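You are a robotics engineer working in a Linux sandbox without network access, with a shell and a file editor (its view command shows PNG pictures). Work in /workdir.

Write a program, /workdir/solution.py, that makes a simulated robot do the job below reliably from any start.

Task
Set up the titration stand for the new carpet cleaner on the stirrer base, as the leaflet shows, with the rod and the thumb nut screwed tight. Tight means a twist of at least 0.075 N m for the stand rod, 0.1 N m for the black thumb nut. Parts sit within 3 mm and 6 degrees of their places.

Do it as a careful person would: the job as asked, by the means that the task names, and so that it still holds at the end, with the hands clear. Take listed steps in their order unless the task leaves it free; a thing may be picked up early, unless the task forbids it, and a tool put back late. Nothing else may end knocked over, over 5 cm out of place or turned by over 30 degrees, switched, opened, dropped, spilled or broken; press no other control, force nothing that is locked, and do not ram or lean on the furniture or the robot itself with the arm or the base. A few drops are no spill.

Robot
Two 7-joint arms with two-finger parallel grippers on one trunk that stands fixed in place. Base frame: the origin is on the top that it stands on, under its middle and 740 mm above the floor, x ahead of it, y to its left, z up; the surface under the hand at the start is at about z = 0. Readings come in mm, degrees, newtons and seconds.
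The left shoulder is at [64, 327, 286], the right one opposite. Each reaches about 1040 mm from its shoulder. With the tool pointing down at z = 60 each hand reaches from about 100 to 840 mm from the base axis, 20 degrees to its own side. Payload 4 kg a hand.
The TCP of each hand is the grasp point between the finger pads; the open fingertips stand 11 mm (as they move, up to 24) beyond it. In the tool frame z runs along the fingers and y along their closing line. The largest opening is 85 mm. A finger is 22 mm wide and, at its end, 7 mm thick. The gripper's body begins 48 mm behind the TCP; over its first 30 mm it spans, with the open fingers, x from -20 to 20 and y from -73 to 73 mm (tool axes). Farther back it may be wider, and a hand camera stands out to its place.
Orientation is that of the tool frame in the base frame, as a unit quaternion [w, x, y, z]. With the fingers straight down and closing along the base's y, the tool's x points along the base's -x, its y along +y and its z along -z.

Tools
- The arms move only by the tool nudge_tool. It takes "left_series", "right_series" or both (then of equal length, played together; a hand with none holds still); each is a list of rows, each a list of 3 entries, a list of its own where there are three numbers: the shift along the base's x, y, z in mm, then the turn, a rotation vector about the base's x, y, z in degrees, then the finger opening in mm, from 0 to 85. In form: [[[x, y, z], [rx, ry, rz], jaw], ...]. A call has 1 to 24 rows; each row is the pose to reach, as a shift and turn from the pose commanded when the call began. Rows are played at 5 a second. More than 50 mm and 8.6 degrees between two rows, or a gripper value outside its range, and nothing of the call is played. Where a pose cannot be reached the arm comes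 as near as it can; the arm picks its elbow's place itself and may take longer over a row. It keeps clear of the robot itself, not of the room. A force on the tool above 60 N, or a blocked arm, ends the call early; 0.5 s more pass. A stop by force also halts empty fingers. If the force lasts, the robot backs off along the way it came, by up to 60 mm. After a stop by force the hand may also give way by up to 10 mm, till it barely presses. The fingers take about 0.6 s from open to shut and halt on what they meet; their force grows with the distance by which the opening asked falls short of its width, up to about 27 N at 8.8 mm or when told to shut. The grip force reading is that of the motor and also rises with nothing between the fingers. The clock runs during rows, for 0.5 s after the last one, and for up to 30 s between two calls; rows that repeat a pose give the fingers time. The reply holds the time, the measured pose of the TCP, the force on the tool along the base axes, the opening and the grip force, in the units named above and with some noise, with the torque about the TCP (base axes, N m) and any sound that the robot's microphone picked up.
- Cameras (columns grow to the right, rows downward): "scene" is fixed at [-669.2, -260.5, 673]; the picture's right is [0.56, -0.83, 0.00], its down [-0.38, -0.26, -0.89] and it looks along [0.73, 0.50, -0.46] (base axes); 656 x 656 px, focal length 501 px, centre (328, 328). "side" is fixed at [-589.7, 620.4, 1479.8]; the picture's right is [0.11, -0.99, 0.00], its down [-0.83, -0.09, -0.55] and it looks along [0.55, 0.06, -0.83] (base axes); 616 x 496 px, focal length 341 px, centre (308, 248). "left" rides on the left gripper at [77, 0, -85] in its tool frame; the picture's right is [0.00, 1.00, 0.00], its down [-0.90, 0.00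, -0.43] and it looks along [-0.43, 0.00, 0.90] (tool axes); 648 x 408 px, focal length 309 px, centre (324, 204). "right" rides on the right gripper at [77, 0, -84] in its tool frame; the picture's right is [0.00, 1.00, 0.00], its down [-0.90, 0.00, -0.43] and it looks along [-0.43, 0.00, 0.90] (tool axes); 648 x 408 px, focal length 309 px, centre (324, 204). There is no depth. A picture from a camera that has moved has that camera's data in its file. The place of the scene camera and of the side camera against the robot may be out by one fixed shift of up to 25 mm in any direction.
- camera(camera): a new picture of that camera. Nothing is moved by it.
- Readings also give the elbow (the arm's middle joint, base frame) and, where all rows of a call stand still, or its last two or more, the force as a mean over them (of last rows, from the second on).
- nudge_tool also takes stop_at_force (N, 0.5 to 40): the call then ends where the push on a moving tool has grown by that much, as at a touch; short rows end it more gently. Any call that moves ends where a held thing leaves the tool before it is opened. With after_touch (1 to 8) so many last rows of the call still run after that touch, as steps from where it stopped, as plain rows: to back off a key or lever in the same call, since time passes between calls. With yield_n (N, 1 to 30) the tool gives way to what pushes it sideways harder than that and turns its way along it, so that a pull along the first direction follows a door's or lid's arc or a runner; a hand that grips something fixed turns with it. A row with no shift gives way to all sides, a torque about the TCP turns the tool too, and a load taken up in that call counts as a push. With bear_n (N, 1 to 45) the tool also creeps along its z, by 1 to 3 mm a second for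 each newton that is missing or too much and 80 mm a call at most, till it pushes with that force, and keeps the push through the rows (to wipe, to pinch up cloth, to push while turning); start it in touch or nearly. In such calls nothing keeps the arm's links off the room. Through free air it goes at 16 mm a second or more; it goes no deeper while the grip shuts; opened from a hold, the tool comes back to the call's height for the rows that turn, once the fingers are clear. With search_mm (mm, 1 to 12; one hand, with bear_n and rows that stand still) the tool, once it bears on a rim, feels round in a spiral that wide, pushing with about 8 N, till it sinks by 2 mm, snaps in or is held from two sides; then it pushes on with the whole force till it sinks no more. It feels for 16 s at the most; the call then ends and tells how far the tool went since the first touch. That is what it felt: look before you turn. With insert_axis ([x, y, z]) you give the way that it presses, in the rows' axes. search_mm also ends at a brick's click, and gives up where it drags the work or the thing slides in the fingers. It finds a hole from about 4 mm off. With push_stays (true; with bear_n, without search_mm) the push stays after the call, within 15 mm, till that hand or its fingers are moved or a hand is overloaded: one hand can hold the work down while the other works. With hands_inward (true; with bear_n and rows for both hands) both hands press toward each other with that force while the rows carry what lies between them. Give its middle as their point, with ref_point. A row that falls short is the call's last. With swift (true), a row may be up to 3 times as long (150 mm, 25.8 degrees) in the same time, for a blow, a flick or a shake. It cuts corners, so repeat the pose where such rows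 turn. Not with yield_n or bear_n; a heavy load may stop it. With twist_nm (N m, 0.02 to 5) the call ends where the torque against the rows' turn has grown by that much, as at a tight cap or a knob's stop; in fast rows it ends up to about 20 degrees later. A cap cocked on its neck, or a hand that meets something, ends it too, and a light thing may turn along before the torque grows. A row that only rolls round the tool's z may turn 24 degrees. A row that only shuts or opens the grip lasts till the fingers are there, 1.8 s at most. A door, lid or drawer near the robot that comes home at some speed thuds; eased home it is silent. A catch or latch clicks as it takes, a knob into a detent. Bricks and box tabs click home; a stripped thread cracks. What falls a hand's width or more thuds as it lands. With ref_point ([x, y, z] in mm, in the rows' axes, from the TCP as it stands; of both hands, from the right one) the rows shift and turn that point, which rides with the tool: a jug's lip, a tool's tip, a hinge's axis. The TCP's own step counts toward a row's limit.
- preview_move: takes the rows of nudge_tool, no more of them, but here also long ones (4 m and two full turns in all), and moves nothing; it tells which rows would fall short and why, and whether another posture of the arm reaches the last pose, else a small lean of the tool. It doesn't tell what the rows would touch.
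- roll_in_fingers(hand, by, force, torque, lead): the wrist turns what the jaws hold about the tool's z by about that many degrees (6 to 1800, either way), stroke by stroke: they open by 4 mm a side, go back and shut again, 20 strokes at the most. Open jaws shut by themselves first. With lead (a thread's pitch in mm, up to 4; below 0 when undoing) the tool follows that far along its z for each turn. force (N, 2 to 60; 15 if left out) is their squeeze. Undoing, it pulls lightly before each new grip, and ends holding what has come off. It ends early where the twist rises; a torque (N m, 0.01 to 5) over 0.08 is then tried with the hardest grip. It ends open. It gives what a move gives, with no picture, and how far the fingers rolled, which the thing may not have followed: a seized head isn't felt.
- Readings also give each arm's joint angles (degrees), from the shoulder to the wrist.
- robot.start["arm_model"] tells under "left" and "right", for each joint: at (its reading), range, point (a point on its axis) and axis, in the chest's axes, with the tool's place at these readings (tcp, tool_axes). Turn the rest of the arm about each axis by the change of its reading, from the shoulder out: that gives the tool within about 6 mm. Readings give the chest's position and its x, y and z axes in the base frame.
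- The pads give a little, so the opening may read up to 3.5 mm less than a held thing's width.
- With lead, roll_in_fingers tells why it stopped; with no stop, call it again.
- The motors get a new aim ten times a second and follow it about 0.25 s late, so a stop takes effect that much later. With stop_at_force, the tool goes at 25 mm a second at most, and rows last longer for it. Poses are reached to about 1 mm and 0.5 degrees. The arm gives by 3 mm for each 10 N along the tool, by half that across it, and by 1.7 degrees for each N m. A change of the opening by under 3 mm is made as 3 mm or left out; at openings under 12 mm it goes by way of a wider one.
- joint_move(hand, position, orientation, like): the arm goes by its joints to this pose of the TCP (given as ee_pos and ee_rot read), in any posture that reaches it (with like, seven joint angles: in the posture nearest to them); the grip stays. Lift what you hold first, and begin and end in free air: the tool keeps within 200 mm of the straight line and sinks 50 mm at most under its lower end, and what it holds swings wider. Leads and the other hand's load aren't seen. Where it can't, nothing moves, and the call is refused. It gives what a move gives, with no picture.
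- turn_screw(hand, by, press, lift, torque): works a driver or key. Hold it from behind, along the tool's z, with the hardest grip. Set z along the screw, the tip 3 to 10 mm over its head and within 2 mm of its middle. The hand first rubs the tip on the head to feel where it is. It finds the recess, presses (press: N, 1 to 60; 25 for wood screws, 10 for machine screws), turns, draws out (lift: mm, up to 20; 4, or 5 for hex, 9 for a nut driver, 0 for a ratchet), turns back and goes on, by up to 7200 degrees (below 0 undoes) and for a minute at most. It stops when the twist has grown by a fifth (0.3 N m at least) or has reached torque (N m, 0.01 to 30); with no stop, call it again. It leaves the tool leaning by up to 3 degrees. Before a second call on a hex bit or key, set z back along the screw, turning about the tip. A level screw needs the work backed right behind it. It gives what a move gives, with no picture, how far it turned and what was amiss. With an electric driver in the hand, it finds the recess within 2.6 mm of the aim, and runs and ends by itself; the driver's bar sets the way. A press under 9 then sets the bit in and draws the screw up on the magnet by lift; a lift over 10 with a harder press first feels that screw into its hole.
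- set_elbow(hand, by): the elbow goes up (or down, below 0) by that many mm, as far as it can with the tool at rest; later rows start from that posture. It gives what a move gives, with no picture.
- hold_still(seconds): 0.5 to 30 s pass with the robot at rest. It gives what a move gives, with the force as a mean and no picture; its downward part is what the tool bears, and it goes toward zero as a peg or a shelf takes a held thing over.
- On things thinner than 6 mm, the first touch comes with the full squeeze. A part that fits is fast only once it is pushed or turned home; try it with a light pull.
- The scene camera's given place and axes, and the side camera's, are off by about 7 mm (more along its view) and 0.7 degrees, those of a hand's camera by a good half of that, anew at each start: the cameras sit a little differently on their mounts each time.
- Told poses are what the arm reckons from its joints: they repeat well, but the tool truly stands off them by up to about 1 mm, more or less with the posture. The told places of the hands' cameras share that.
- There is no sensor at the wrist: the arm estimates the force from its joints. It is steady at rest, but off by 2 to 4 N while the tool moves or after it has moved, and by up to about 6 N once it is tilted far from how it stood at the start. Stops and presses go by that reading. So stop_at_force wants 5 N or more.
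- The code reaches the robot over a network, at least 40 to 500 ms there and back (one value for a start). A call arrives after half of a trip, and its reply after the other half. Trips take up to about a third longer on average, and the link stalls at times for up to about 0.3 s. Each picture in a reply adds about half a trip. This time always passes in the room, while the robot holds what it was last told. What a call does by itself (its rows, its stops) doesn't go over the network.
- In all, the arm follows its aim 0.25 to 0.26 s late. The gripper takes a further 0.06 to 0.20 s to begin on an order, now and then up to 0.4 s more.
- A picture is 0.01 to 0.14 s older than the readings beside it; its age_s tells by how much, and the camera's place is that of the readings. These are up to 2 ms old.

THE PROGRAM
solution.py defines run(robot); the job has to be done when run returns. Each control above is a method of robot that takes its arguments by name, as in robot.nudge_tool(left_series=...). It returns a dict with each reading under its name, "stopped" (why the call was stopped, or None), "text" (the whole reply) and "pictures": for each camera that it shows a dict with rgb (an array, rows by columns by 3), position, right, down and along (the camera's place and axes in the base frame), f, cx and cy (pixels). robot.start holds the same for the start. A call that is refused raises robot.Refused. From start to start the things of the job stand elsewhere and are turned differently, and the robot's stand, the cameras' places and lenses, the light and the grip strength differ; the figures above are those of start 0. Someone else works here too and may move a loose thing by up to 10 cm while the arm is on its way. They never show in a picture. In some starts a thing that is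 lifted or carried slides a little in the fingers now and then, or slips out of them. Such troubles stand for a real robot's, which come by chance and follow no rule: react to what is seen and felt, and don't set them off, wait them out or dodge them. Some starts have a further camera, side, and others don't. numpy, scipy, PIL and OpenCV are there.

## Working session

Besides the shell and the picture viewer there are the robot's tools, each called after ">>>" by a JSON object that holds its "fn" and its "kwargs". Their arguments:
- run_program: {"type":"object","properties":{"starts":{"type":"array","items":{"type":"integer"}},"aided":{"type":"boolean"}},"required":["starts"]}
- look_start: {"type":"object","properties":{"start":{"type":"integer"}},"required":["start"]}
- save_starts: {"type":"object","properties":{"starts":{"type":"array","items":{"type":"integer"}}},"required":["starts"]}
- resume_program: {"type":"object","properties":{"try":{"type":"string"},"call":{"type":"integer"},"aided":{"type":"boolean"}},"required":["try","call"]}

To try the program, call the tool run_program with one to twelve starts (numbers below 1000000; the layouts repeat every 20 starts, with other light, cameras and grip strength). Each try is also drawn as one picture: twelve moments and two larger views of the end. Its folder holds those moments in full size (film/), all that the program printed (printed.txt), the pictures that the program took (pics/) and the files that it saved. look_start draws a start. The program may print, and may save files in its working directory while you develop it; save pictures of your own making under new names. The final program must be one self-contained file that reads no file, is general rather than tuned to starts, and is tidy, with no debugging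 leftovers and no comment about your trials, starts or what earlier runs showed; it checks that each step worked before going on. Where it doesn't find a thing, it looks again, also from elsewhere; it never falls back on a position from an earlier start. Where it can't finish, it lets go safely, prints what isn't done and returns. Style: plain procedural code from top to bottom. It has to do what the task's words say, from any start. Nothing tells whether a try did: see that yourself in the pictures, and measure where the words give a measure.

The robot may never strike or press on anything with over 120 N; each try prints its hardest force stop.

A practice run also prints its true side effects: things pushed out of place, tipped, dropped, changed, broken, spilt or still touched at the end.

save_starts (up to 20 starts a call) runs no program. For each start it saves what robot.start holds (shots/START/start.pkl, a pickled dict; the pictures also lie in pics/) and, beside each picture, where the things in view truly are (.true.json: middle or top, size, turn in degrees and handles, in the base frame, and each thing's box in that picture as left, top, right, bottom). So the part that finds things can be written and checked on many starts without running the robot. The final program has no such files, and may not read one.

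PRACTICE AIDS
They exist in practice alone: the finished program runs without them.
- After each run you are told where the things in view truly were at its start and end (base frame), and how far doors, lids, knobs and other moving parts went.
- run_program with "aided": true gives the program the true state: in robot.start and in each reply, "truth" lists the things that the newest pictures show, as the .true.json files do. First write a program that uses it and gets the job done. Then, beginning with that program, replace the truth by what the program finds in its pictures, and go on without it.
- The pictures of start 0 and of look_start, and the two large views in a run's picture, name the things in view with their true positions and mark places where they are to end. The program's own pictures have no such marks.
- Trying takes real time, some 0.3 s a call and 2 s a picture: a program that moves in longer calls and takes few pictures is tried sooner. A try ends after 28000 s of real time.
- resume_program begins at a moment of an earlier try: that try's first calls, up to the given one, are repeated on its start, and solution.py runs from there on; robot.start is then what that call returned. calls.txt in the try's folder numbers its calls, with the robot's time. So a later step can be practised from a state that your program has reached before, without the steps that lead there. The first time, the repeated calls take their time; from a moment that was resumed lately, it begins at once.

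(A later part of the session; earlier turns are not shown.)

```bash
cd /workdir; sed -n 1,480p solution.py
```

```text
"""Set up the titration stand on the stirrer base, as the leaflet shows.

Lengths are in mm, angles in degrees, poses are 4 x 4 matrices in the robot's base frame.
A thing's own frame has its origin under its middle, with z up. The stand's frame has x to
the right and y to the back, as seen from the front of the stirrer base.
"""
import heapq
import itertools

import cv2
import numpy as np
from scipy.spatial.transform import Rotation

HANDS = ("left", "right")
UP = np.array([0.0, 0.0, 1.0])


class Trouble(Exception):
    """A step did not work out."""


# ---------------------------------------------------------------- poses and solids

def turn(axis, angle):
    """Pose (or poses) turned about axis 0, 1 or 2."""
    a = np.radians(angle)
    pose = np.zeros(np.shape(a) + (4, 4)) + np.eye(4)
    i, j = (axis + 1) % 3, (axis + 2) % 3
    pose[..., i, i] = pose[..., j, j] = np.cos(a)
    pose[..., j, i] = np.sin(a)
    pose[..., i, j] = -np.sin(a)
    return pose


def at(x=0.0, y=0.0, z=0.0, yaw=0.0):
    pose = turn(2, yaw)
    pose[:3, 3] = x, y, z
    return pose


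def offset(change):
    """The pose for a shift and a rotation vector."""
    pose = at(*change[:3])
    pose[:3, :3] = cv2.Rodrigues(np.radians(np.array(change[3:6], float)))[0]
    return pose


def raised(pose, height):
    return at(z=height) @ pose


def apply(pose, points):
    return np.asarray(points, float) @ np.swapaxes(pose[..., :3, :3], -1, -2) + (
        pose[:3, 3] if pose.ndim == 2 else pose[..., None, :3, 3])


def heading(pose):
    return np.degrees(np.arctan2(pose[1, 0], pose[0, 0]))


def is_lying(pose):
    return bool(pose[2, 2] < 0.7)


def wrapped(angles):
    return (angles + 180) % 360 - 180


def step_between(start, end):
    """The shift and the rotation vector that lead from one pose to another."""
    return end[:3, 3] - start[:3, 3], Rotation.from_matrix(end[:3, :3] @ start[:3, :3].T).as_rotvec(degrees=True)


def apart(one, another):
    """The distance and the angle between two poses."""
    return np.linalg.norm(step_between(one, another), axis=1)


def unit(vectors):
    return vectors / (np.linalg.norm(vectors, axis=-1, keepdims=True) + 1e-9)


def box(width, depth, bottom, top, x=0.0, y=0.0, corner=0.0, wall=0.0):
    """A solid: its centre's pose, half sizes, corner radius and, for a tube, wall thickness."""
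    return at(x, y, (bottom + top) / 2), np.array([width, depth, top - bottom]) / 2, corner, wall


def cylinder(radius, bottom, top, x=0.0, y=0.0, wall=0.0):
    return box(2 * radius, 2 * radius, bottom, top, x, y, radius, wall)


def link(start, end, radius):
    """A cylinder between two points."""
    start, end = np.asarray(start, float), np.asarray(end, float)
    pose = at(*start)
    pose[:3, :3] = Rotation.align_vectors([unit(end - start)], [UP])[0].as_matrix()
    return placed(pose, [cylinder(radius, 0, np.linalg.norm(end - start))])[0]


def placed(pose, solids):
    return [(pose @ solid[0],) + solid[1:] for solid in solids]


def distance(points, solids, limit=100.0):
    """Signed distance from each point to the nearest solid, up to the limit."""
    flat = points.reshape(-1, 3)
    nearest = np.full(len(flat), limit)
    low, high = flat.min(0) - limit, flat.max(0) + limit
    for pose, half, corner, wall in solids:
        reach = np.abs(pose[:3, :3]) @ half
        if np.any(pose[:3, 3] + reach < low) or np.any(pose[:3, 3] - reach > high):
            continue
        x, y, z = np.abs(pose[:3, :3].T @ (flat - pose[:3, 3]).T) - (half - [corner, corner, 0])[:, None]
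        side = np.sqrt(np.maximum(x, 0) ** 2 + np.maximum(y, 0) ** 2) + np.minimum(np.maximum(x, y), 0) - corner
        if wall:
            side = np.abs(side + wall / 2) - wall / 2
        outside = np.sqrt(np.maximum(side, 0) ** 2 + np.maximum(z, 0) ** 2)
        np.minimum(nearest, outside + np.minimum(np.maximum(side, z), 0), out=nearest)
    return nearest.reshape(points.shape[:-1])


def clearance(poses, balls, solids):
    """Least gap between the solids and the balls (x, y, z, radius), for each pose of the balls."""
    return (distance(apply(poses, balls[:, :3]), solids) - balls[:, 3]).min(-1)


def balls_of(solids):
    """Balls that roughly fill the solids."""
    balls = []
    for pose, half, _, _ in solids:
        radius = min(half.min(), 12.0)
        steps = [np.linspace(radius - h, h - radius, int(np.ceil((h - radius) / max(radius, 6))) + 1) for h in half]
        centres = apply(pose, np.stack(np.meshgrid(*steps), -1).reshape(-1, 3))
        balls.append(np.c_[centres, np.full(len(centres), radius)])
    return np.vstack(balls)


# ---------------------------------------------------------------- the kit

ROD_Y, RING_Y, BURETTE_Y = 70.35, -19.9, -1.7
CUP_X, CUP_Y = 58.0, -62.9
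DECK = 45.0
RACK_TOP = 94.0
ROOM_BEHIND = 400.0
THREAD = 6.0        # how far over its seat a screwed part stands before it is turned

STAND = [box(160, 190, 0, DECK),
         cylinder(35, DECK, DECK + 13, y=RING_Y, wall=5),
         cylinder(17.1, DECK, DECK + 17, CUP_X, CUP_Y, wall=3),
         cylinder(17.1, DECK, DECK + 17, -CUP_X, CUP_Y, wall=3),
         cylinder(3, DECK, 151, y=29.1),
         cylinder(3, DECK, DECK + 13, y=ROD_Y),
         box(26, 14, 8, 36, 50, -102)]
RACK = [box(260, 40, 0, RACK_TOP), box(260, 60, 0, 6)]
LEAFLET = [box(420, 193, 0, 6, y=96.5)] + placed(turn(0, -27.0), [box(420, 120, 0, 297, y=60)])
# In the stand's frame: the wall behind it, and the corner beyond the rack, where other things are kept.
BOUNDS = [box(4000, 400, 0, 2000, y=ROOM_BEHIND + 200), box(400, 200, 0, 190, x=660, y=ROOM_BEHIND - 100)]
VIAL = dict(solids=[cylinder(12.5, 1, 46.7), cylinder(11.5, 52.7, 66)],
            width=25, grips=[(0, 48)], lying=[(25, 46), (25, 10)], same=(0,))

# For each part, in the leaflet's order:
#   solids; width between the fingers; grips, as (y, z) in the part, the best first;
#   lying: the grips for when it has fallen over, as (width, z);
#   closing: the directions in which the fingers may close, if not any;
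#   seat: its place on the stand; on: the part that carries it, if not the stand itself;
#   same: the turns about its z that leave it looking the same, if not any;
#   slot: its place in the rack; torque: how hard it is screwed down.
PARTS = {
    "stand rod": dict(
        solids=[cylinder(6, 0, 157), cylinder(3, 157, 182)],
        width=12, grips=[(0, 137)], lying=[(12, 105), (12, 145), (12, 60), (12, 12)],
        seat=at(0, ROD_Y, DECK), slot=at(-100, 0, 6), torque=0.11),
    "long red spacer": dict(
        solids=[cylinder(11.9, 0, 81.3)],
        width=23.5, grips=[(0, 68)], lying=[(23.5, 68), (23.5, 40), (23.5, 8)],
        seat=at(0, ROD_Y, DECK)),
    "beaker": dict(
        solids=[cylinder(30, 0, 81, wall=2)],
        width=60, grips=[(0, 63), (0, 70)], lying=[(60, 65), (60, 40), (60, 12)],
        closing=np.array([0, 1, 2, 5, 6, 7, 8, 9, 12, 13]) * 360 / 14,
        seat=at(0, RING_Y, DECK), same=(0,)),
    "stir bar": dict(
        solids=[box(29, 8, 0, 8, corner=4)],
        width=8, grips=[(0, 4)], closing=(0, 180),
        seat=at(0, RING_Y, DECK + 4), same=(0, 180)),
    "electrode head": dict(
        solids=[box(58.2, 135.3, 0, 20.3)],
        width=58, grips=[(26, 10), (12, 10), (0, 10), (-15, 10)], closing=(90, 270),
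        seat=at(0, 18.75, 126), same=(0,)),
    "temperature probe": dict(
        solids=[cylinder(2, 0, 82), cylinder(6.7, 82, 120.5), cylinder(3.6, 120.5, 128.7)],
        width=14, grips=[(0, 108)], lying=[(14, 106), (14, 118), (14, 86)],
        seat=at(15.6, -28.8, 66), on="electrode head", slot=at(100, 0, 14)),
    "pH electrode": dict(
        solids=[cylinder(6, 0, 85), cylinder(8.6, 85, 123), cylinder(4.8, 123, 134)],
        width=17.6, grips=[(0, 112)], lying=[(17.6, 110), (17.6, 121), (12, 65), (12, 20)],
        seat=at(-14.3, -28.3, 62), on="electrode head", slot=at(50, 0, 10)),
    "short black spacer": dict(
        solids=[cylinder(11.9, 0, 49)],
        width=23.5, grips=[(0, 36)], lying=[(23.5, 36), (23.5, 8)],
        seat=at(0, ROD_Y, 146)),
    "burette": dict(
        solids=[cylinder(3, 0, 37), cylinder(7.4, 37, 55), cylinder(10.1, 77.7, 84.6), box(3.9, 12, 40, 49, y=12.3),
                cylinder(5.9, 55, 164)],
        width=12, grips=[(0, 146)], lying=[(12, 105), (12, 130), (12, 157), (12, 66)],
        seat=at(0, BURETTE_Y, 110), on="electrode head", same=(0,), slot=at(-50, 0, 58)),
    "burette arm": dict(
        solids=[box(30, 102, 0, 12)],
        width=30, grips=[(0, 6), (14, 6), (-14, 6), (28, 6), (-28, 6)], closing=(90, 270),
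        seat=at(0, 34.35, 195), on="electrode head", same=(0, 180)),
    "thumb nut": dict(
        solids=[cylinder(14.9, 0, 20.2)],
        width=29.5, grips=[(0, 18), (0, 25)], lying=[(29.5, 16)],
        seat=at(0, ROD_Y, 207), torque=0.14),
    "funnel": dict(
        solids=[cylinder(3, 0, 20), cylinder(11, 20, 39), cylinder(18.2, 38.6, 48.1)],
        width=36, grips=[(0, 44)], lying=[(36, 44)],
        seat=at(0, BURETTE_Y, 254), on="electrode head", slot=at(0, 0, 74)),
    "yellow vial": dict(**VIAL, seat=at(CUP_X, CUP_Y, DECK)),
    "green vial": dict(**VIAL, seat=at(-CUP_X, CUP_Y, DECK)),
}
VIALS = ["yellow vial", "green vial"]
IN_HEAD = ["temperature probe", "pH electrode", "burette"]
SHAPES = {"stand": STAND, "rack": RACK, "leaflet": LEAFLET, **{name: part["solids"] for name, part in PARTS.items()}}

# What the program knows at the moment.
world = {}      # name -> pose of each thing that has been found and is not in a hand
seated = []     # the parts that are on the stand
lost = []       # the things that have to be looked for; their poses are only guesses
mishaps = []    # hand and tool pose of each grip that has gone wrong
state = {}      # the robot, its last readings, and for each hand its aim, jaw, load and calibration


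def height_of(name):
    return max(pose[2, 3] + half[2] for pose, half, _, _ in SHAPES[name])


def middle_of(name):
    return apply(world[name], [0, 0, height_of(name) / 2])


def seat_of(name):
    carrier = PARTS[name].get("on")
    if carrier in seated:
        return world[carrier] @ np.linalg.inv(PARTS[carrier]["seat"]) @ PARTS[name]["seat"]
    return world["stand"] @ PARTS[name]["seat"]


def turned_like(name, pose, model):
    """Of the poses in which a part looks the same, the one that is turned most like the model."""
    yaw = heading(np.linalg.inv(pose) @ model)
    return pose @ turn(2, min(PARTS[name].get("same", [yaw]), key=lambda same: abs(wrapped(same - yaw))))
# ---------------------------------------------------------------- the robot's body

SHOULDER = {"left": np.array([60.0, 330.0, 286.0]), "right": np.array([60.0, -330.0, 286.0])}
SIGNS = {"left": np.array([-1, 1, 1, 1, 1, 1, 1]), "right": np.array([1, 1, -1, 1, -1, 1, -1])}
UPPER_ARM, FOREARM, WRIST = 420.8, 314.4, 309.5
LOWEST = np.array([-175, -126, -175, 2, -175, -117, -175])
HIGHEST = np.array([175, 126, 175, 145, 175, 117, 175])
SWIVELS = np.array([0.0, -15, 15, -30, 30, -50, 50])
DOWN = turn(1, 180.0)
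CAMERA = np.array([77.0, 0.0, -85.0])

TABLE = [box(4000, 4000, -100, 0)]
TRUNK = [cylinder(50.5, 0, 46), box(68, 68, 46, 88, corner=8), box(204, 54, 88, 105, x=-28, corner=7),
         link([0, 0, 110], [-165, 0, 840], 20), cylinder(70, 820, 1200, x=-160)]
TRUNK += [cylinder(52, 0, 340, *SHOULDER[hand][:2]) for hand in HANDS]
PALM = np.array(
    [(x, y, -60, 12) for x in (-8, 8) for y in (-26, -9, 9, 26)]
    + [(0, y, -84, 24) for y in (-30, 0, 30)]
    + [(0, 0, -z, 40) for z in (120, 150, 185, 225, 265)]
    + [(-45, y, -z, 14) for y in (-6, 6) for z in (96, 111)]
    + [(x, y, -z, 12) for x in (73, 90) for y in (-6, 6) for z in (94, 107)] + [(55, 0, -120, 18)]
    + [(x, y, -155, 18) for x in (42, 66) for y in (-29, 0, 29)], float)


def finger_reach(opening):
    """How far the fingertips stand beyond the TCP."""
    return np.sqrt(57.15 ** 2 - (opening / 2 - 5.5) ** 2) - 32.85


def fingers(opening):
    """Balls that fill both fingers with their linkages, in the tool's frame."""
    tip, inner = finger_reach(opening), opening / 2
    balls = [(x, inner + 3.5, tip - back, 3.5) for x in (-7.5, 0, 7.5) for back in (3.5, 10, 17)]
    balls += [(x, inner + 6, tip - back, 6) for x in (-6, 6) for back in (25, 34)]
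    for share in np.linspace(0, 1, 4):
        y, z = (1 - share) * np.array([inner + 21, tip - 52]) + share * np.array([56 + opening / 12, -72])
        balls += [(-9, y, z, 10), (9, y, z, 10)]
    return np.vstack([balls, np.array(balls) * [1, -1, 1, 1]])


def forward(hand, joints):
    """Elbow, wrist and tool pose for joint angles (one set or many)."""
    angles = np.moveaxis(np.asarray(joints, float) * SIGNS[hand], -1, 0)
    elbow = at(*SHOULDER[hand]) @ turn(2, angles[0]) @ turn(1, angles[1]) @ turn(2, angles[2]) @ at(z=UPPER_ARM)
    wrist = elbow @ turn(1, angles[3]) @ at(z=FOREARM)
    tool = wrist @ turn(2, angles[4]) @ turn(1, angles[5]) @ turn(2, angles[6]) @ at(z=WRIST, yaw=180)
    return elbow[..., :3, 3], wrist[..., :3, 3], tool


def zyz_angles(frames):
    first = np.arctan2(frames[..., 1, 2], frames[..., 0, 2])
    second = np.arccos(np.clip(frames[..., 2, 2], -1, 1))
    third = np.arctan2(frames[..., 2, 1], -frames[..., 2, 0])
    return np.degrees(np.stack([first, second, third], -1))


def postures(hand, poses, swivels=SWIVELS):
    """Joint angles for tool poses, for each swivel of the elbow away from straight up."""
    poses = poses[..., None, :, :]
    wrist = poses[..., :3, 3] - WRIST * poses[..., :3, 2] - SHOULDER[hand]
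    span = np.linalg.norm(wrist, axis=-1, keepdims=True)
    along = wrist / span
    above = unit(UP - along * along[..., 2:])
    swivel = np.radians(swivels)[:, None] + 1e-4
    out = above * np.cos(swivel) + np.cross(along, above) * np.sin(swivel)
    cosine = np.clip((UPPER_ARM ** 2 + span ** 2 - FOREARM ** 2) / (2 * UPPER_ARM * span), -1, 1)
    upper = along * cosine + out * np.sqrt(1 - cosine ** 2)
    lower = unit(wrist - UPPER_ARM * upper)
    hinge = np.cross(out, along)
    shoulder = zyz_angles(np.stack([np.cross(hinge, upper), hinge, upper], -1))
    shoulder = np.where(np.abs(shoulder[..., 2:]) > 90, wrapped(shoulder * [1, -1, 1] + [180, 0, 180]), shoulder)
    bend = np.degrees(np.arccos(np.clip((upper * lower).sum(-1, keepdims=True), -1, 1)))
    forearm = np.stack([np.cross(hinge, lower), hinge, lower], -2)
    return np.concatenate([shoulder, bend, zyz_angles(forearm @ poses[..., :3, :3] * [-1, -1, 1])], -1) * SIGNS[hand]


def arm_gap(hand, joints, balls, solids):
    """Least gap from the arm's links to the solids, and from the hand to its own upper arm."""
    elbow, wrist, tool = forward(hand, joints)
    upper = SHOULDER[hand] + (elbow - SHOULDER[hand])[..., None, :] * np.linspace(0.45, 1, 5)[:, None]
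    lower = elbow[..., None, :] + (wrist - elbow)[..., None, :] * np.linspace(0.2, 1, 5)[:, None]
    gap = distance(np.concatenate([upper, lower], -2), solids, 200.0).min(-1) - 58
    points = apply(tool, balls[:, :3]) - SHOULDER[hand]
    axis = unit(elbow - SHOULDER[hand])[..., None, :]
    points = points - axis * np.clip((points * axis).sum(-1, keepdims=True), 0, UPPER_ARM)
    return np.minimum(gap, (np.linalg.norm(points, axis=-1) - balls[:, 3]).min(-1) - 55)


def posture_costs(hand, poses, solids):
    """How awkward each posture is: near a limit, elbow swung out, or close to something."""
    joints = postures(hand, poses)
    room = np.minimum(joints - LOWEST, HIGHEST - joints) - [5, 5, 5, 0, 5, 5, 12]
    room[..., 3] = np.minimum(joints[..., 3] - 18, 143 - joints[..., 3])
    cost = np.exp(-np.maximum(room, 0) / 7).sum(-1) * 2 + (SWIVELS / 35) ** 2 + (joints[..., 6] / 220) ** 2
    usable = room.min(-1) > 0
    if usable.any():
        gap = arm_gap(hand, joints[usable], PALM[::2], solids)
        cost[usable] += np.where(gap > 12, 3 * np.exp(-np.maximum(gap, 0) / 35), np.inf)
    return joints, np.where(usable, cost, np.inf)


def other(hand):
    return HANDS[hand == "left"]


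def arm_solids(hand, joints):
    """The solids of an arm: upper arm, forearm and hand."""
    elbow, wrist, tool = forward(hand, joints)
    return [link(SHOULDER[hand], elbow + 45 * unit(elbow - SHOULDER[hand]), 58),
            link(elbow, wrist + 45 * unit(wrist - elbow), 55)] + placed(
        tool, [cylinder(50, -WRIST, -100), box(160, 150, -175, -45, x=22), box(44, 150, -45, 25)])


def obstacles(without=()):
    """The solids of the trunk, the bounds of the work space and everything on the table."""
    solids = list(TRUNK)
    if "stand" in world:
        solids += placed(world["stand"], BOUNDS)
    for name, pose in world.items():
        if name not in without:
            solids += placed(pose, SHAPES[name])
    return solids


# ---------------------------------------------------------------- moving

CLUTTER = 85.0      # no loose part stands higher than this
DETOURS = [apply(turn(2, bearing), [out, 0, up])
           for bearing in np.arange(0.0, 360, 45) for out, up in ((70, 30), (130, 120), (220, 60), (220, 240))]


def measured(hand):
    readings = state["readings"]
    w, x, y, z = readings[hand + "_ee_rot"]
    pose = at(*(readings[hand + "_ee_pos"] + state[hand]["shift"]))
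    pose[:3, :3] = Rotation.from_quat([x, y, z, w]).as_matrix()
    return pose


def joints_of(hand):
    return np.array(state["readings"][hand + "_joint angles"])


def opening_of(hand):
    return state["readings"][hand + "_opening"]


def check_arrival(hand, goal):
    off, askew = apart(measured(hand), goal)
    if state["readings"]["stopped"] or off > 6 or askew > 3:
        state[hand]["aim"] = measured(hand)
        raise Trouble(state["readings"]["stopped"] or f"the {hand} hand did not get where it was sent")
    state[hand]["aim"] = goal


def slide(hand, goal, jaw=None, step=40.0, hold=0, force=None):
    """Move in a straight line. With a force the move ends at a touch; tells whether it did."""
    arm = state[hand]
    arm["jaw"] = arm["jaw"] if jaw is None else float(jaw)
    shift, twist = step_between(arm["aim"], goal)
    count = int(np.ceil(max(np.linalg.norm(shift) / step, np.linalg.norm(twist) / 8.4, 1)))
    if count + hold > 24:
        part_way = arm["aim"] @ offset(np.r_[shift @ arm["aim"][:3, :3], twist @ arm["aim"][:3, :3]] * 20 / count)
        return slide(hand, part_way, step=step * 1.001, force=force) or slide(hand, goal, None, step, hold, force)
    shares = list(np.arange(1, count + 1) / count) + [1.0] * hold
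    rows = [[(shift * share).tolist(), (twist * share).tolist(), arm["jaw"]] for share in shares]
    options = {} if force is None else {"stop_at_force": force}
    state["readings"] = state["robot"].nudge_tool(**{hand + "_series": rows}, **options)
    left = (goal[:3, 3] - measured(hand)[:3, 3]) @ unit(shift)
    if force is not None and (state["readings"]["stopped"] or left > 3):
        arm["aim"] = at(*(-left * unit(shift))) @ goal if state["readings"]["stopped"] else goal
        if apart(arm["aim"], measured(hand))[0] > 1.2 and state["readings"]["stopped"]:
            arm["aim"] = measured(hand)
        return True
    check_arrival(hand, goal)
    return False


def rise(hand, height, step=25.0):
    slide(hand, raised(state[hand]["aim"], height), step=step)


def set_jaw(hand, opening, hold=1):
    slide(hand, state[hand]["aim"], jaw=opening, hold=hold)


def hand_balls(hand):
    """Balls that fill the hand and what it holds, in the tool's frame."""
    balls = [PALM, fingers(max(opening_of(hand), 0))]
    if state[hand]["load"]:
        name, pose = state[hand]["load"]
        balls.append(balls_of(placed(pose, SHAPES[name])))
    return np.vstack(balls)


def surroundings(hand):
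    return obstacles() + arm_solids(other(hand), joints_of(other(hand)))


def is_free(hand, start, end, balls, solids, needs):
    """Whether the arm stays clear on the direct way between two postures.

    Near each end the gaps may be as small as they are there; they must grow with the distance.
    """
    corners = apply(forward(hand, np.linspace(start, end, 9))[2], [[0, 0, 100], [100, 0, -90]])
    length = np.linalg.norm(np.diff(corners, axis=0), axis=-1).max(-1).sum()
    joints = np.linspace(start, end, int(length / 14) + 2)
    gaps = gaps_at(hand, joints, balls, solids)
    way = np.linspace(0, length, len(joints))[:, None] * 0.1
    return np.all(gaps >= np.minimum(needs[2], np.minimum(needs[0] + way, needs[1] + way[::-1]) - 3))


def gaps_at(hand, joints, balls, solids):
    """For each posture: the hand's gap to the solids, the arm's, and the hand's height over the clutter."""
    tools = forward(hand, joints)[2]
    lowest = (apply(tools, balls[:, :3])[..., 2] - balls[:, 3]).min(-1)
    return np.stack([clearance(tools, balls, solids), arm_gap(hand, joints, PALM[::2], solids),
                     lowest - state["clutter"]], -1)


def route(hand, target, margin, detours):
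    """Postures that lead to the target posture through free air, or None.

    Detours are further shifts from either end to try; with them, the way that the arm came is tried as well.
    """
    solids, balls = surroundings(hand), hand_balls(hand)
    nodes = np.array([joints_of(hand), target])
    wanted = np.array([margin, margin, 15.0])
```

```bash
cd /workdir; sed -n 480,930p solution.py
```

```text
    wanted = np.array([margin, margin, 15.0])
    vias = []
    for joints in nodes:
        tool = forward(hand, joints)[2]
        inward = unit((SHOULDER[hand] - tool[:3, 3]) * [1, 1, 0])
        shifts = [inward * back + UP * up for up, back in ((60, 0), (140, 0), (230, 0), (140, 120), (260, 120))]
        vias += [at(*shift) @ tool for shift in shifts + detours]
        facing = at(*SHOULDER[hand][:2], 0, np.degrees(np.arctan2(-inward[1], -inward[0])))
        roll = np.clip(joints[6] * SIGNS[hand][6], -150, 150)
        vias += [facing @ at(out, 0, up, 180) @ DOWN @ turn(2, roll) for out, up in ((250, 440), (340, 510))]
    joints, costs = posture_costs(hand, np.array(vias), solids)
    vias = joints[np.arange(len(vias)), costs.argmin(-1)][np.isfinite(costs.min(-1))]
    if detours:
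        vias = np.vstack([vias, *state[hand]["trail"]])
    if len(vias):
        nodes = np.vstack([nodes, vias[np.all(gaps_at(hand, vias, balls, solids) > 0.6 * wanted, axis=-1)]])
    gaps = gaps_at(hand, nodes, balls, solids)
    effort = np.linalg.norm((nodes[:, None] - nodes) * [1, 1, 0.6, 1, 0.4, 0.4, 0.3], axis=-1)
    effort += 20 * (1 - np.eye(len(nodes)))
    queue, reached = [(0.0, 0.0, [0])], set()
    while queue:
        _, spent, path = heapq.heappop(queue)
        here = path[-1]
        if here in reached or (here and not is_free(
                hand, nodes[path[-2]], nodes[here], balls, solids, (gaps[path[-2]], gaps[here], wanted))):
            continue
        if here == 1:
            return nodes[path]
        reached.add(here)
        for onward in set(range(len(nodes))) - reached:
            total = spent + effort[here, onward]
            heapq.heappush(queue, (total + effort[onward, 1], total, path + [onward]))
    return None


def swing(hand, start, end, goal):
    """Go by the joints; in halves where the tool would stray far from the straight line, or the move is refused."""
    points = forward(hand, np.linspace(start, end, 9))[2][:, :3, 3]
    stray = np.linalg.norm(points - np.linspace(points[0], points[-1], 9), axis=1).max()
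    if stray < 130 and points[:, 2].min() > points[[0, -1], 2].min() - 25:
        position = (goal[:3, 3] - state[hand]["shift"]).tolist()
        x, y, z, w = Rotation.from_matrix(goal[:3, :3]).as_quat().tolist()
        try:
            state["readings"] = state["robot"].joint_move(
                hand=hand, position=position, orientation=[w, x, y, z], like=end.tolist())
            check_arrival(hand, goal)
            return
        except state["robot"].Refused:
            if np.abs(end - start).max() < 20:
                slide(hand, goal)
                return
    middle = (start + end) / 2
    swing(hand, start, middle, forward(hand, middle)[2])
    swing(hand, middle, end, goal)


def travel(hand, goal, swivel=None):
    """Bring the tool to a pose through free air."""
    if swivel is None:
        joints, costs = posture_costs(hand, goal[None], surroundings(hand))
        if not np.isfinite(costs.min()):
            raise Trouble(f"a place is out of the {hand} hand's reach")
        swivel = SWIVELS[costs.argmin()]
    for margin, detours in ((30.0, []), (18.0, []), (10.0, []), (18.0, DETOURS), (10.0, DETOURS)):
        path = route(hand, postures(hand, goal, np.array([swivel]))[0], margin, detours)
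        if path is not None:
            break
    else:
        raise Trouble(f"the {hand} arm finds no free way")
    state[hand]["trail"] = state[hand]["trail"][-8:] + [path[1:]]
    for i in range(1, len(path)):
        swing(hand, path[i - 1], path[i], goal if i == len(path) - 1 else forward(hand, path[i])[2])


def near_shoulder(hand, bearing, out, up, lean=0.0, roll=0.0):
    """A tool pose on a bearing from the shoulder; unrolled, the camera is on the far side."""
    return at(*SHOULDER[hand][:2], 0, bearing) @ at(out, 0, up) @ turn(1, -lean) @ turn(2, 180 + roll) @ DOWN


def bearing_to(hand, pose):
    x, y = pose[:2, 3] - SHOULDER[hand][:2]
    return np.degrees(np.arctan2(y, x))


def rest_pose(hand):
    """Where a hand waits: swung outward from the stand, as far as the wall allows."""
    outward = 1 if hand == "left" else -1
    for away in range(0, 140, 5):
        pose = near_shoulder(hand, bearing_to(hand, world["stand"]) + outward * away, 270, 400)
        if (np.linalg.inv(world["stand"]) @ pose)[1, 3] > ROOM_BEHIND - 150:
            break
    return pose


def park(hand):
    pose = rest_pose(hand)
    if np.linalg.norm(measured(hand)[:3, 3] - pose[:3, 3]) > 30:
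        travel(hand, pose, 0.0)


def draw_in(hand):
    """Lift the hand and bring it close to its shoulder."""
    rise(hand, max(0.0, 380 - state[hand]["aim"][2, 3]))
    close = state[hand]["aim"].copy()
    close[:3, 3] = near_shoulder(hand, bearing_to(hand, close), 250, 400)[:3, 3]
    slide(hand, close)




# ---------------------------------------------------------------- choosing grips

TILTS = np.array([0.0] + [side * tilt for tilt in (6, 12, 18, 24, 36, 48, 60, 72, 84) for side in (1, -1)])
YAWS = np.arange(0.0, 360, 15)
BAR_DROP = 40.0     # the fingers reach no deeper into the beaker


def grip_on(width, point, yaw, tilt, pose=np.eye(4)):
    """The tool's pose in a part's frame, drawn back far enough for the fingertips to clear what the part rests on."""
    grip = at(0, *point, yaw) @ turn(1, -tilt) @ DOWN
    across, sideways, along, level = np.abs((pose @ grip)[2] - [0, 0, 0, 0.0 if is_lying(pose) else pose[2, 3]])
    depth = (level - 1.8 - 11 * across - (width / 2 + 12) * sideways) / max(along, 0.1)
    return grip @ at(z=np.clip(depth, 16 * sideways - 3, 12) - finger_reach(width))


def free_height(name, pose, solids):
    """How far a part must be over this pose to be clear of everything on its way up."""
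    heights = np.arange(20.0, 320, 5)
    gaps = clearance(np.array([raised(pose, h) for h in heights]), balls_of(SHAPES[name]), solids)
    tight = np.nonzero(gaps < 6)[0]
    return max(40.0, heights[tight[-1]] + 16) if len(tight) else 40.0


def stroke_costs(poses, width, opening, height, solids, own):
    """For each hand, the cost of each tool pose with the straight way up from it, and the best swivel."""
    jaws = np.vstack([fingers(width), fingers(opening)])
    from_above = (np.abs(poses[..., 2, 1]) < 0.55) & (poses[..., 2, 2] < 0) & (clearance(poses, jaws, TABLE) > 1)
    gap = np.where(from_above, clearance(poses, PALM, TABLE + own), 0)
    for level in np.arange(0, height + 12, 12):
        free = gap > 1.5
        if free.any():
            gap[free] = np.minimum(gap[free], clearance(raised(poses[free], level), np.vstack([PALM, jaws]), solids))
    free = gap > 1.5
    costs, swivels = {}, {}
    for hand in HANDS:
        costs[hand], swivels[hand] = np.full(gap.shape, np.inf), np.zeros(gap.shape)
        if free.any():
            around = solids + arm_solids(other(hand), postures(other(hand), rest_pose(other(hand)))[0])
            low_joints, low = posture_costs(hand, poses[free], around)
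            high_joints, high = posture_costs(hand, raised(poses[free], height), around)
            cost = np.where(np.abs(high_joints - low_joints)[..., 4:].max(-1) < 60, (low + high) / 2, np.inf)
            costs[hand][free] = cost.min(-1) + 10 * np.exp(-gap[free] / 4) + np.exp(-gap[free] / 15)
            for pose in [pose for user, pose in mishaps if user == hand]:
                costs[hand] += 3 * np.exp(-(((poses - pose)[..., :3, :] / [0.6, 0.6, 0.6, 40]) ** 2).sum((-1, -2)))
            swivels[hand][free] = SWIVELS[cost.argmin(-1)]
    return costs, swivels


def plan_move(name, goal, same, without=None):
    """Choose the hand and the grip with which a part goes from where it is to the goal, or give None."""
    part, start, solids = PARTS[name], world[name], obstacles(without=[name, without])
    yaws, points = np.array(part.get("closing", YAWS), float), [(part["width"], point) for point in part["grips"]]
    if is_lying(start):
        yaws = YAWS + np.round(np.degrees(np.arctan2(start[2, 1], start[2, 0])))
        points = [(width, (0, z)) for width, z in part["lying"]]
    turned = (yaws[None, :] - yaws[:, None]) % 360
    allowed = np.where(np.isin(turned, same), 0, np.inf) if same else 0
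    top = apply(start, balls_of(part["solids"])[:, :3])[:, 2].max() + 12
    leaning = (TILTS / (11 if name == "stir bar" else 46)) ** 2 + (TILTS != 0) * 0.5
    best = dict(cost=np.inf)
    for rank, (width, point) in enumerate(points):
        grip_level = apply(start, [0, *point])[2]
        above = max(top + 45, CLUTTER + 30) - grip_level
        lift = max(free_height(name, start, solids), above, CLUTTER + 15 - start[2, 3])
        hover = max(free_height(name, goal, solids), height_of(name) - point[1] + 45, CLUTTER + 15 - goal[2, 3])
        grips = np.array([[grip_on(width, point, yaw, tilt, start) for yaw in yaws] for tilt in TILTS])
        puts = stroke_costs(goal @ grips, width, width + 8, hover, solids, placed(goal, part["solids"]))
        for spare, penalty in ((18, 1.5 * rank), (8, 1.5 * rank + 2)):
            if best["cost"] < penalty + 3:
                continue
            picks = stroke_costs(start @ grips, width, width + spare, lift, solids, placed(start, part["solids"]))
            slant = (np.degrees(np.arccos(-(start @ grips)[..., 2, 2].clip(-1, 1))) / 28) ** 2
            slant += 12 * np.abs((start @ grips)[..., 2, 1]) + leaning[:, None] * (not is_lying(goal)) + penalty
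            for hand in HANDS:
                total = (picks[0][hand] + slant)[:, :, None] + puts[0][hand][:, None, :] + allowed
                t, i, j = np.unravel_index(total.argmin(), total.shape)
                if total[t, i, j] < best["cost"]:
                    best = dict(cost=total[t, i, j], hand=hand, grip=grips[t, i], turn=turned[i, j], width=width,
                                opening=width + spare, low=top + 15 - grip_level, above=above, lift=lift,
                                hover=hover, swivels=(picks[1][hand][t, i], puts[1][hand][t, j]))
    return best if np.isfinite(best["cost"]) else None


def plan_to_seat(name, without=None):
    goal = raised(seat_of(name), BAR_DROP if name == "stir bar" else 0)
    return plan_move(name, goal, PARTS[name].get("same"), without)


def free_places(name):
    """Places on the table beside the stand with room all round, the roomiest first."""
    places = np.array([world["stand"] @ at(x, y) for x in range(-400, 251, 50) for y in range(-200, 151, 50)])
    room = np.minimum(distance(places[:, :3, 3] + 30 * UP, obstacles(without=[name]), 130.0),
                      distance(places[:, :3, 3] + 150 * UP, obstacles(without=[name]), 130.0))
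    far = np.linalg.norm(places[:, :2, 3] - world["stand"][:2, 3], axis=1)
    return places[np.argsort(far / 12 - room)[:6]]


def resting_places(name):
    """Where a part can be set down for a while: upright in its slot or on the table, else lying as it does."""
    places = free_places(name)
    upright = [world["rack"] @ PARTS[name]["slot"]] if "slot" in PARTS[name] else list(places)
    centred = at(*-middle_of(name)[:2]) @ world[name]
    lying = [at(*place[:3, 3], yaw) @ centred for place in places[:4] for yaw in (0, 60, -60) if is_lying(centred)]
    return upright + lying


def plan_making_way(name):
    """With no grip that leads to the seat: a move of the part itself, or of a neighbour, to another place."""
    loose = {name} | {thing for thing in LOOSE if thing not in seated}
    for mover in sorted(loose, key=lambda thing: apart(world[thing], world[name])[0])[:4]:
        if mover == name or plan_to_seat(name, without=mover):
            for place in resting_places(mover):
                plan = apart(place, world[mover])[0] > 20 and plan_move(mover, place, (0,) if is_lying(place) else None)
                if plan:
                    return mover, plan, place
    return None


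# ---------------------------------------------------------------- how the things look

def rim(solid, level=1):
    """The closed line round a solid's top (level 1) or bottom (level -1)."""
    pose, half, corner, _ = solid
    angles = np.radians(np.arange(2.5, 363, 5))
    out = np.c_[np.cos(angles), np.sin(angles)]
    return apply(pose, np.c_[np.sign(out) * (half[:2] - corner) + out * corner, np.full(len(out), level * half[2])])


def circle(radius, z, x=0.0, y=0.0):
    return rim(cylinder(radius, z, z, x, y))


def row(x, y, z, count=8):
    """Points on a line; each coordinate is one value or a pair for the two ends."""
    return np.stack([np.linspace(*np.resize(value, 2), count) for value in (x, y, z)], -1)


def arc(radius, z, first, last, bulge=0.0):
    """Points on an arc round the z axis, which may bulge out into a spout on the x axis."""
    angles = np.arange(first, last + 1, 2.5)
    radius = radius + bulge * np.clip(1 - np.abs(angles) / 21, 0, 1)
    return np.c_[radius * np.cos(np.radians(angles)), radius * np.sin(np.radians(angles)), np.full(len(angles), z)]


# Brightness, red over green and blue over green (logarithms, against the table's), and how far each may stray.
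COLOURS = {
    "table": ((0, 0, 0), (0.6, 0.1, 0.08)),
    "white": ((0.85, 0.18, 0.07), (0.35, 0.14, 0.18)),
    "grey": ((0.35, 0.16, 0.13), (0.3, 0.1, 0.1)),
    "plain": ((0.3, 0.17, 0.07), (1.5, 0.2, 0.2)),
    "dark": ((-0.65, 0.19, 0.11), (0.65, 0.11, 0.12)),
    "red": ((-0.1, 0.95, -0.07), (0.7, 0.42, 0.3)),
    "orange": ((0, 0.75, -0.65), (0.7, 0.3, 0.35)),
    "yellow": ((0.4, 0.3, -0.85), (0.6, 0.25, 0.55)),
    "green": ((0.1, -0.62, -0.4), (0.7, 0.4, 0.28)),
    "blue": ((0, -0.19, 0.33), (0.7, 0.18, 0.17)),
    "navy": ((-0.3, 0.1, 0.65), (0.7, 0.2, 0.35)),
}


def vial_look(colour, first, last):
    """A vial has a coloured cap, and a plain label whose print runs between two angles."""
    stretches = [("plain", 1, -157.5, -22.5), ("ink", 1, first, last),
                 ("ink", -1, first - 9, first - 1.5), ("ink", 1, first + 1.5, first + 9),
                 ("ink", 1, last - 9, last - 1.5), ("ink", -1, last + 1.5, last + 9)]
    return dict(spots=[(colour, 1, circle(7, 66)), (colour, -0.5, circle(17, 66))], fallen=(90, colour, 55, 64),
                mark=[(kind, weight, np.vstack([arc(12.5, z, start, end) for z in (26.5, 28, 29.5)]))
                      for kind, weight, start, end in stretches])


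# For each thing: spots where a colour is expected (weight above 0) or ruled out (below 0), all points of
# a spot at one height; edges besides those of its solids; and solids, where it looks unlike its shape.
# A round part may have a mark, spots that tell how it is turned about its axis; fallen gives the angle
# at which it lies on the table, and a colour with the stretch of the axis that has it.
LOOKS = {
    "stand": dict(
        spots=[("white", 0.25, rim(box(140, 170, DECK, DECK, corner=70))), ("dark", 0.25, circle(32.3, 57, y=RING_Y)),
               ("yellow", 0.3, circle(15.3, 60, CUP_X, CUP_Y)), ("green", 0.3, circle(15.3, 60, -CUP_X, CUP_Y))],
        solids=[box(159.3, 189.1, 4.3, 44.1), cylinder(35, 46, 57, y=RING_Y, wall=5.4),
                cylinder(2.95, 46, 148.8, y=29.1),
                cylinder(17.35, 46, 60.8, CUP_X, CUP_Y, wall=4.1), cylinder(17.35, 46, 60.8, -CUP_X, CUP_Y, wall=4.1)],
        lines=[circle(29.6, 57, y=RING_Y), circle(13.2, 60.8, CUP_X, CUP_Y), circle(13.2, 60.8, -CUP_X, CUP_Y)]),
    "rack": dict(
        spots=[("grey", 0.25, row((-120, 120), y, RACK_TOP, 16)) for y in (-15, 15)]
        + [("blue", 0.25, circle(12, 120)), ("navy", 0.2, circle(4, 115, 50)), ("orange", 0.2, circle(3, 115, 100))],
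        solids=[box(260, 40, 86, RACK_TOP), RACK[1]]),
    "leaflet": dict(
        spots=[("white", 0.5, row((-205, 205), 11, 10)), ("white", -0.4, row((-205, 205), -4, 10))]
        + [("white", weight, row(x, (25, 45), 50))
           for x, weight in ((-218, -0.2), (-202, 0.25), (202, 0.25), (218, -0.2))],
        lines=list(apply(turn(0, -27.0), [row(-210, 0, (0, 297)), row(210, 0, (0, 297)), row((-210, 210), 0, 0)])),
        solids=[]),
    "stand rod": dict(
        spots=[("table", weight, circle(radius, z)) for z in (30, 150) for weight, radius in ((-0.5, 3), (0.6, 14))],
        fallen=(90, "plain", 5, 150)),
    "long red spacer": dict(
        spots=[("red", 0.7, circle(9.3, 81)), ("red", 0.3, circle(4, 40)), ("red", -0.5, circle(17, 81))],
        lines=[circle(6.6, 81.3)], fallen=(90, "red", 5, 76)),
    "beaker": dict(
        spots=[("glint", 1, circle(29.9, 80)), ("glint", 0.5, circle(26, 2)),
               ("glint", -0.6, circle(37, 80)), ("glint", -0.6, circle(23, 80))],
        solids=[], lines=[arc(29.9, 80.3, -180, 180, 4.7), circle(26.1, 2)], fallen=(88, "plain", 5, 76),
        mark=[("glint", 1, arc(29.9, 80.3, -12.5, 12.5, 4.7)), ("glint", -1, arc(29.9, 80.3, -12.5, 12.5))]),
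    "stir bar": dict(
        spots=[("white", 1, row((-11, 11), 0, 5)), ("white", -1, rim(box(42, 19, 5, 5, corner=9.5)))],
        solids=[], lines=[np.c_[[15.2, 9.5, -9.5, -15.2, -15.2, -9.5, 9.5, 15.2, 15.2],
                                [0.9, 2.8, 2.8, 0.9, -0.9, -2.8, -2.8, -0.9, 0.9], np.full(9, 4.0)]]),
    "electrode head": dict(
        spots=[("white", 1, rim(box(50, 127, 20, 20))), ("white", -0.6, rim(box(70, 147, 20, 20))),
               ("white", -0.15, circle(3, 20, 0, 51.6)), ("white", -0.15, circle(7.5, 20, -14.3, -47))],
        lines=[circle(radius, 20.3, x, y) for radius, x, y in (
            (6.4, 0, 51.6), (3.3, 0, 10.5), (7.8, 0, -20.5), (10.1, -14.3, -47), (6.3, 15.6, -47.55))]),
    "temperature probe": dict(fallen=(90, "orange", 86, 116)),
    "pH electrode": dict(fallen=(88, "navy", 89, 119)),
    "short black spacer": dict(
        spots=[("dark", 0.7, circle(8, 49)), ("dark", 0.3, circle(6, 15)), ("dark", -0.7, circle(16.5, 49))],
        lines=[circle(6.6, 49)], fallen=(90, "dark", 5, 44)),
    "burette": dict(
        mark=[("green", 1, row(0, (10, 17), 44.5)), ("green", -1, row(0, (21, 24), 44.5))],
        fallen=(92, "green", 40, 52)),
    "burette arm": dict(
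        spots=[("white", 1, rim(box(23, 95, 12, 12))), ("white", -0.6, rim(box(40, 112, 12, 12))),
               ("white", -0.2, circle(3, 12, 0, 36)), ("white", -0.2, circle(3, 12, 0, -36))],
        lines=[circle(7.35, 12, 0, 36), circle(7.35, 12, 0, -36)]),
    "thumb nut": dict(
        spots=[("dark", 1, circle(11, 20)), ("dark", -0.8, circle(20, 20))],
        solids=[cylinder(14.9, 6, 20.2), cylinder(10.5, 0, 6)], lines=[circle(3.5, 20.2)], fallen=(90, "dark", 4, 16)),
    "funnel": dict(
        solids=[cylinder(18.2, 38.6, 48.1), cylinder(3, 0, 18)], lines=[circle(16.5, 48.1)],
        fallen=(67, "blue", 15, 42)),
    "yellow vial": vial_look("yellow", -147.8, -31.5),
    "green vial": vial_look("green", -144.5, -36.2),
}
# The parts whose outline does not show how they are turned about their axis.
ROUND = [name for name, part in PARTS.items() if "same" not in part] + VIALS
MOUNT_FREEDOM = (3, 3, 5, 0.4, 0.4, 0.4)
FLAT = (8, 8, 0, 0, 0, 8)
WIDE, NARROW = (9, 6, 4, 2.5, 1.5), (4, 3, 2, 1.5)
SURE = 0.3


# ---------------------------------------------------------------- fitting outlines to pictures

def spaced(line, pitch):
    """Evenly spaced points on a polyline, with its direction at each (x, y, z, dx, dy, dz)."""
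    run = np.r_[0, np.cumsum(np.linalg.norm(np.diff(line, axis=0), axis=1))]
    count = int(np.clip(run[-1] / pitch + 0.37, 4, 100))
    stops = [(np.arange(count) + share) * run[-1] / count for share in (0.49, 0.51)]
    before, after = (np.stack([np.interp(stop, run, axis) for axis in line.T], -1) for stop in stops)
    return np.c_[(before + after) / 2, unit(after - before)]


def outline(name, eye):
    """Points on the edges of a thing that can show to an eye, in the thing's frame."""
    look = LOOKS[name]
    lines = list(look.get("lines", []))
    for solid in look.get("solids", SHAPES[name]):
        top, bottom = rim(solid), rim(solid, -1)
        sideways = np.cross(solid[0][:3, 2], solid[0][:3, 3] - eye)
        spread = unit(top - eye) @ sideways
        lines += [top, bottom] + [np.array([top[i], bottom[i]]) for i in (spread.argmin(), spread.argmax())]
    return np.vstack([spaced(line, min(2.0, np.ptp(line, axis=0).max() / 5)) for line in lines])


def take_picture(hand):
    """A picture from a hand's camera, once the arm has settled."""
    state["readings"] = state["robot"].hold_still(seconds=0.5)
    return view_of(hand, state["robot"].camera(camera=hand)["pictures"][hand])


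def view_of(hand, picture):
    pose = at(*picture["position"])
    pose[:3, :3] = Rotation.from_matrix(np.array([picture["right"], picture["down"], picture["along"]]).T).as_matrix()
    tool = measured(hand)
    balls = np.vstack([PALM[:11], fingers(max(opening_of(hand), 0))])
    screens = arm_solids(hand, joints_of(hand))[:2] + arm_solids(other(hand), joints_of(other(hand)))
    return dict(hand=hand, pose=pose, tool=tool,
                focal=picture["f"], centre=np.array([picture["cx"], picture["cy"]]) - 0.5,
                image=cv2.GaussianBlur(picture["rgb"].astype(np.float32), (0, 0), 0.7),
                balls=np.c_[apply(tool, balls[:, :3]), balls[:, 3]], screens=screens)


def camera_pose(view, mount=None):
    """Where a picture was taken from. The mount is how far the camera sits off its told place."""
    arm = state[view["hand"]]
    return at(*arm["shift"]) @ view["pose"] @ offset(arm["mount"] if mount is None else mount)


def project(view, points, mount=None):
    local = apply(np.linalg.inv(camera_pose(view, mount)), points)
    return view["centre"] + view["focal"] * local[..., :2] / np.maximum(local[..., 2:], 1e-3)


def sample(image, pixels):
    """The picture's values at a two-dimensional array of pixels."""
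    return cv2.remap(image, pixels.astype(np.float32), None, cv2.INTER_LINEAR, borderMode=cv2.BORDER_REPLICATE)


def brightness_of(view):
    return np.log(view["image"].mean(-1) + 6)


def in_sight(view, points, solids):
    """Which points lie in the picture and are hidden neither by the solids nor by the robot."""
    eye = camera_pose(view)[:3, 3]
    seen = np.all(np.abs(project(view, points) - view["centre"]) < view["centre"] - 4, axis=-1)
    rays = eye - points
    gaps = view["balls"][:, :3] - eye
    along = np.clip(-unit(rays) @ gaps.T, 0, np.linalg.norm(rays, axis=1, keepdims=True) - 4)
    aside = (gaps ** 2).sum(-1) + along ** 2 + 2 * along * (unit(rays) @ gaps.T)
    seen &= np.all(aside > (view["balls"][:, 3] + 2.5) ** 2, axis=1)
    for solid in solids + view["screens"]:
        pose, half = solid[:2]
        start, way = (points - pose[:3, 3]) @ pose[:3, :3], rays @ pose[:3, :3] + 1e-9
        ends = (-half - start) / way, (half - start) / way
        enter, leave = np.minimum(*ends).max(1).clip(0), np.maximum(*ends).min(1).clip(None, 1)
        hit = seen & (enter < leave)
        if hit.any():
            passing = points[hit] + rays[hit] * np.linspace(enter[hit], leave[hit], 11)[..., None]
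            seen[hit] = distance(passing, [solid]).min(0) > -0.25
    return seen


def screens_for(name):
    """The solids that can hide a thing: glass does not."""
    return obstacles(without=[name, "beaker"])


def find_edges(view, pixels, normals, reach, line_width):
    """Where the picture has an edge (or a bright line) along each normal, and how marked it is."""
    lag = 2 if line_width is None else int(round(2 * line_width))
    steps = np.arange(-int(2 * reach) - 1 - lag, int(2 * reach) + 2 + lag) / 2
    along = normals[:, None, ::-1] * [1, -1]
    profile = sum(sample(view["image"], pixels[:, None] + normals[:, None] * steps[:, None] + along * side)
                  for side in (-1, 0, 1)) / 3
    before, middle, after = profile[:, :-2 * lag], profile[:, lag:-lag], profile[:, 2 * lag:]
    if line_width is None:
        strength = np.linalg.norm(after - before, axis=-1)
    else:
        strength = (middle - (before + after) / 2 - np.abs(after - before) / 4).mean(-1) * 2
    steps = steps[lag + 1:-lag - 1]
```

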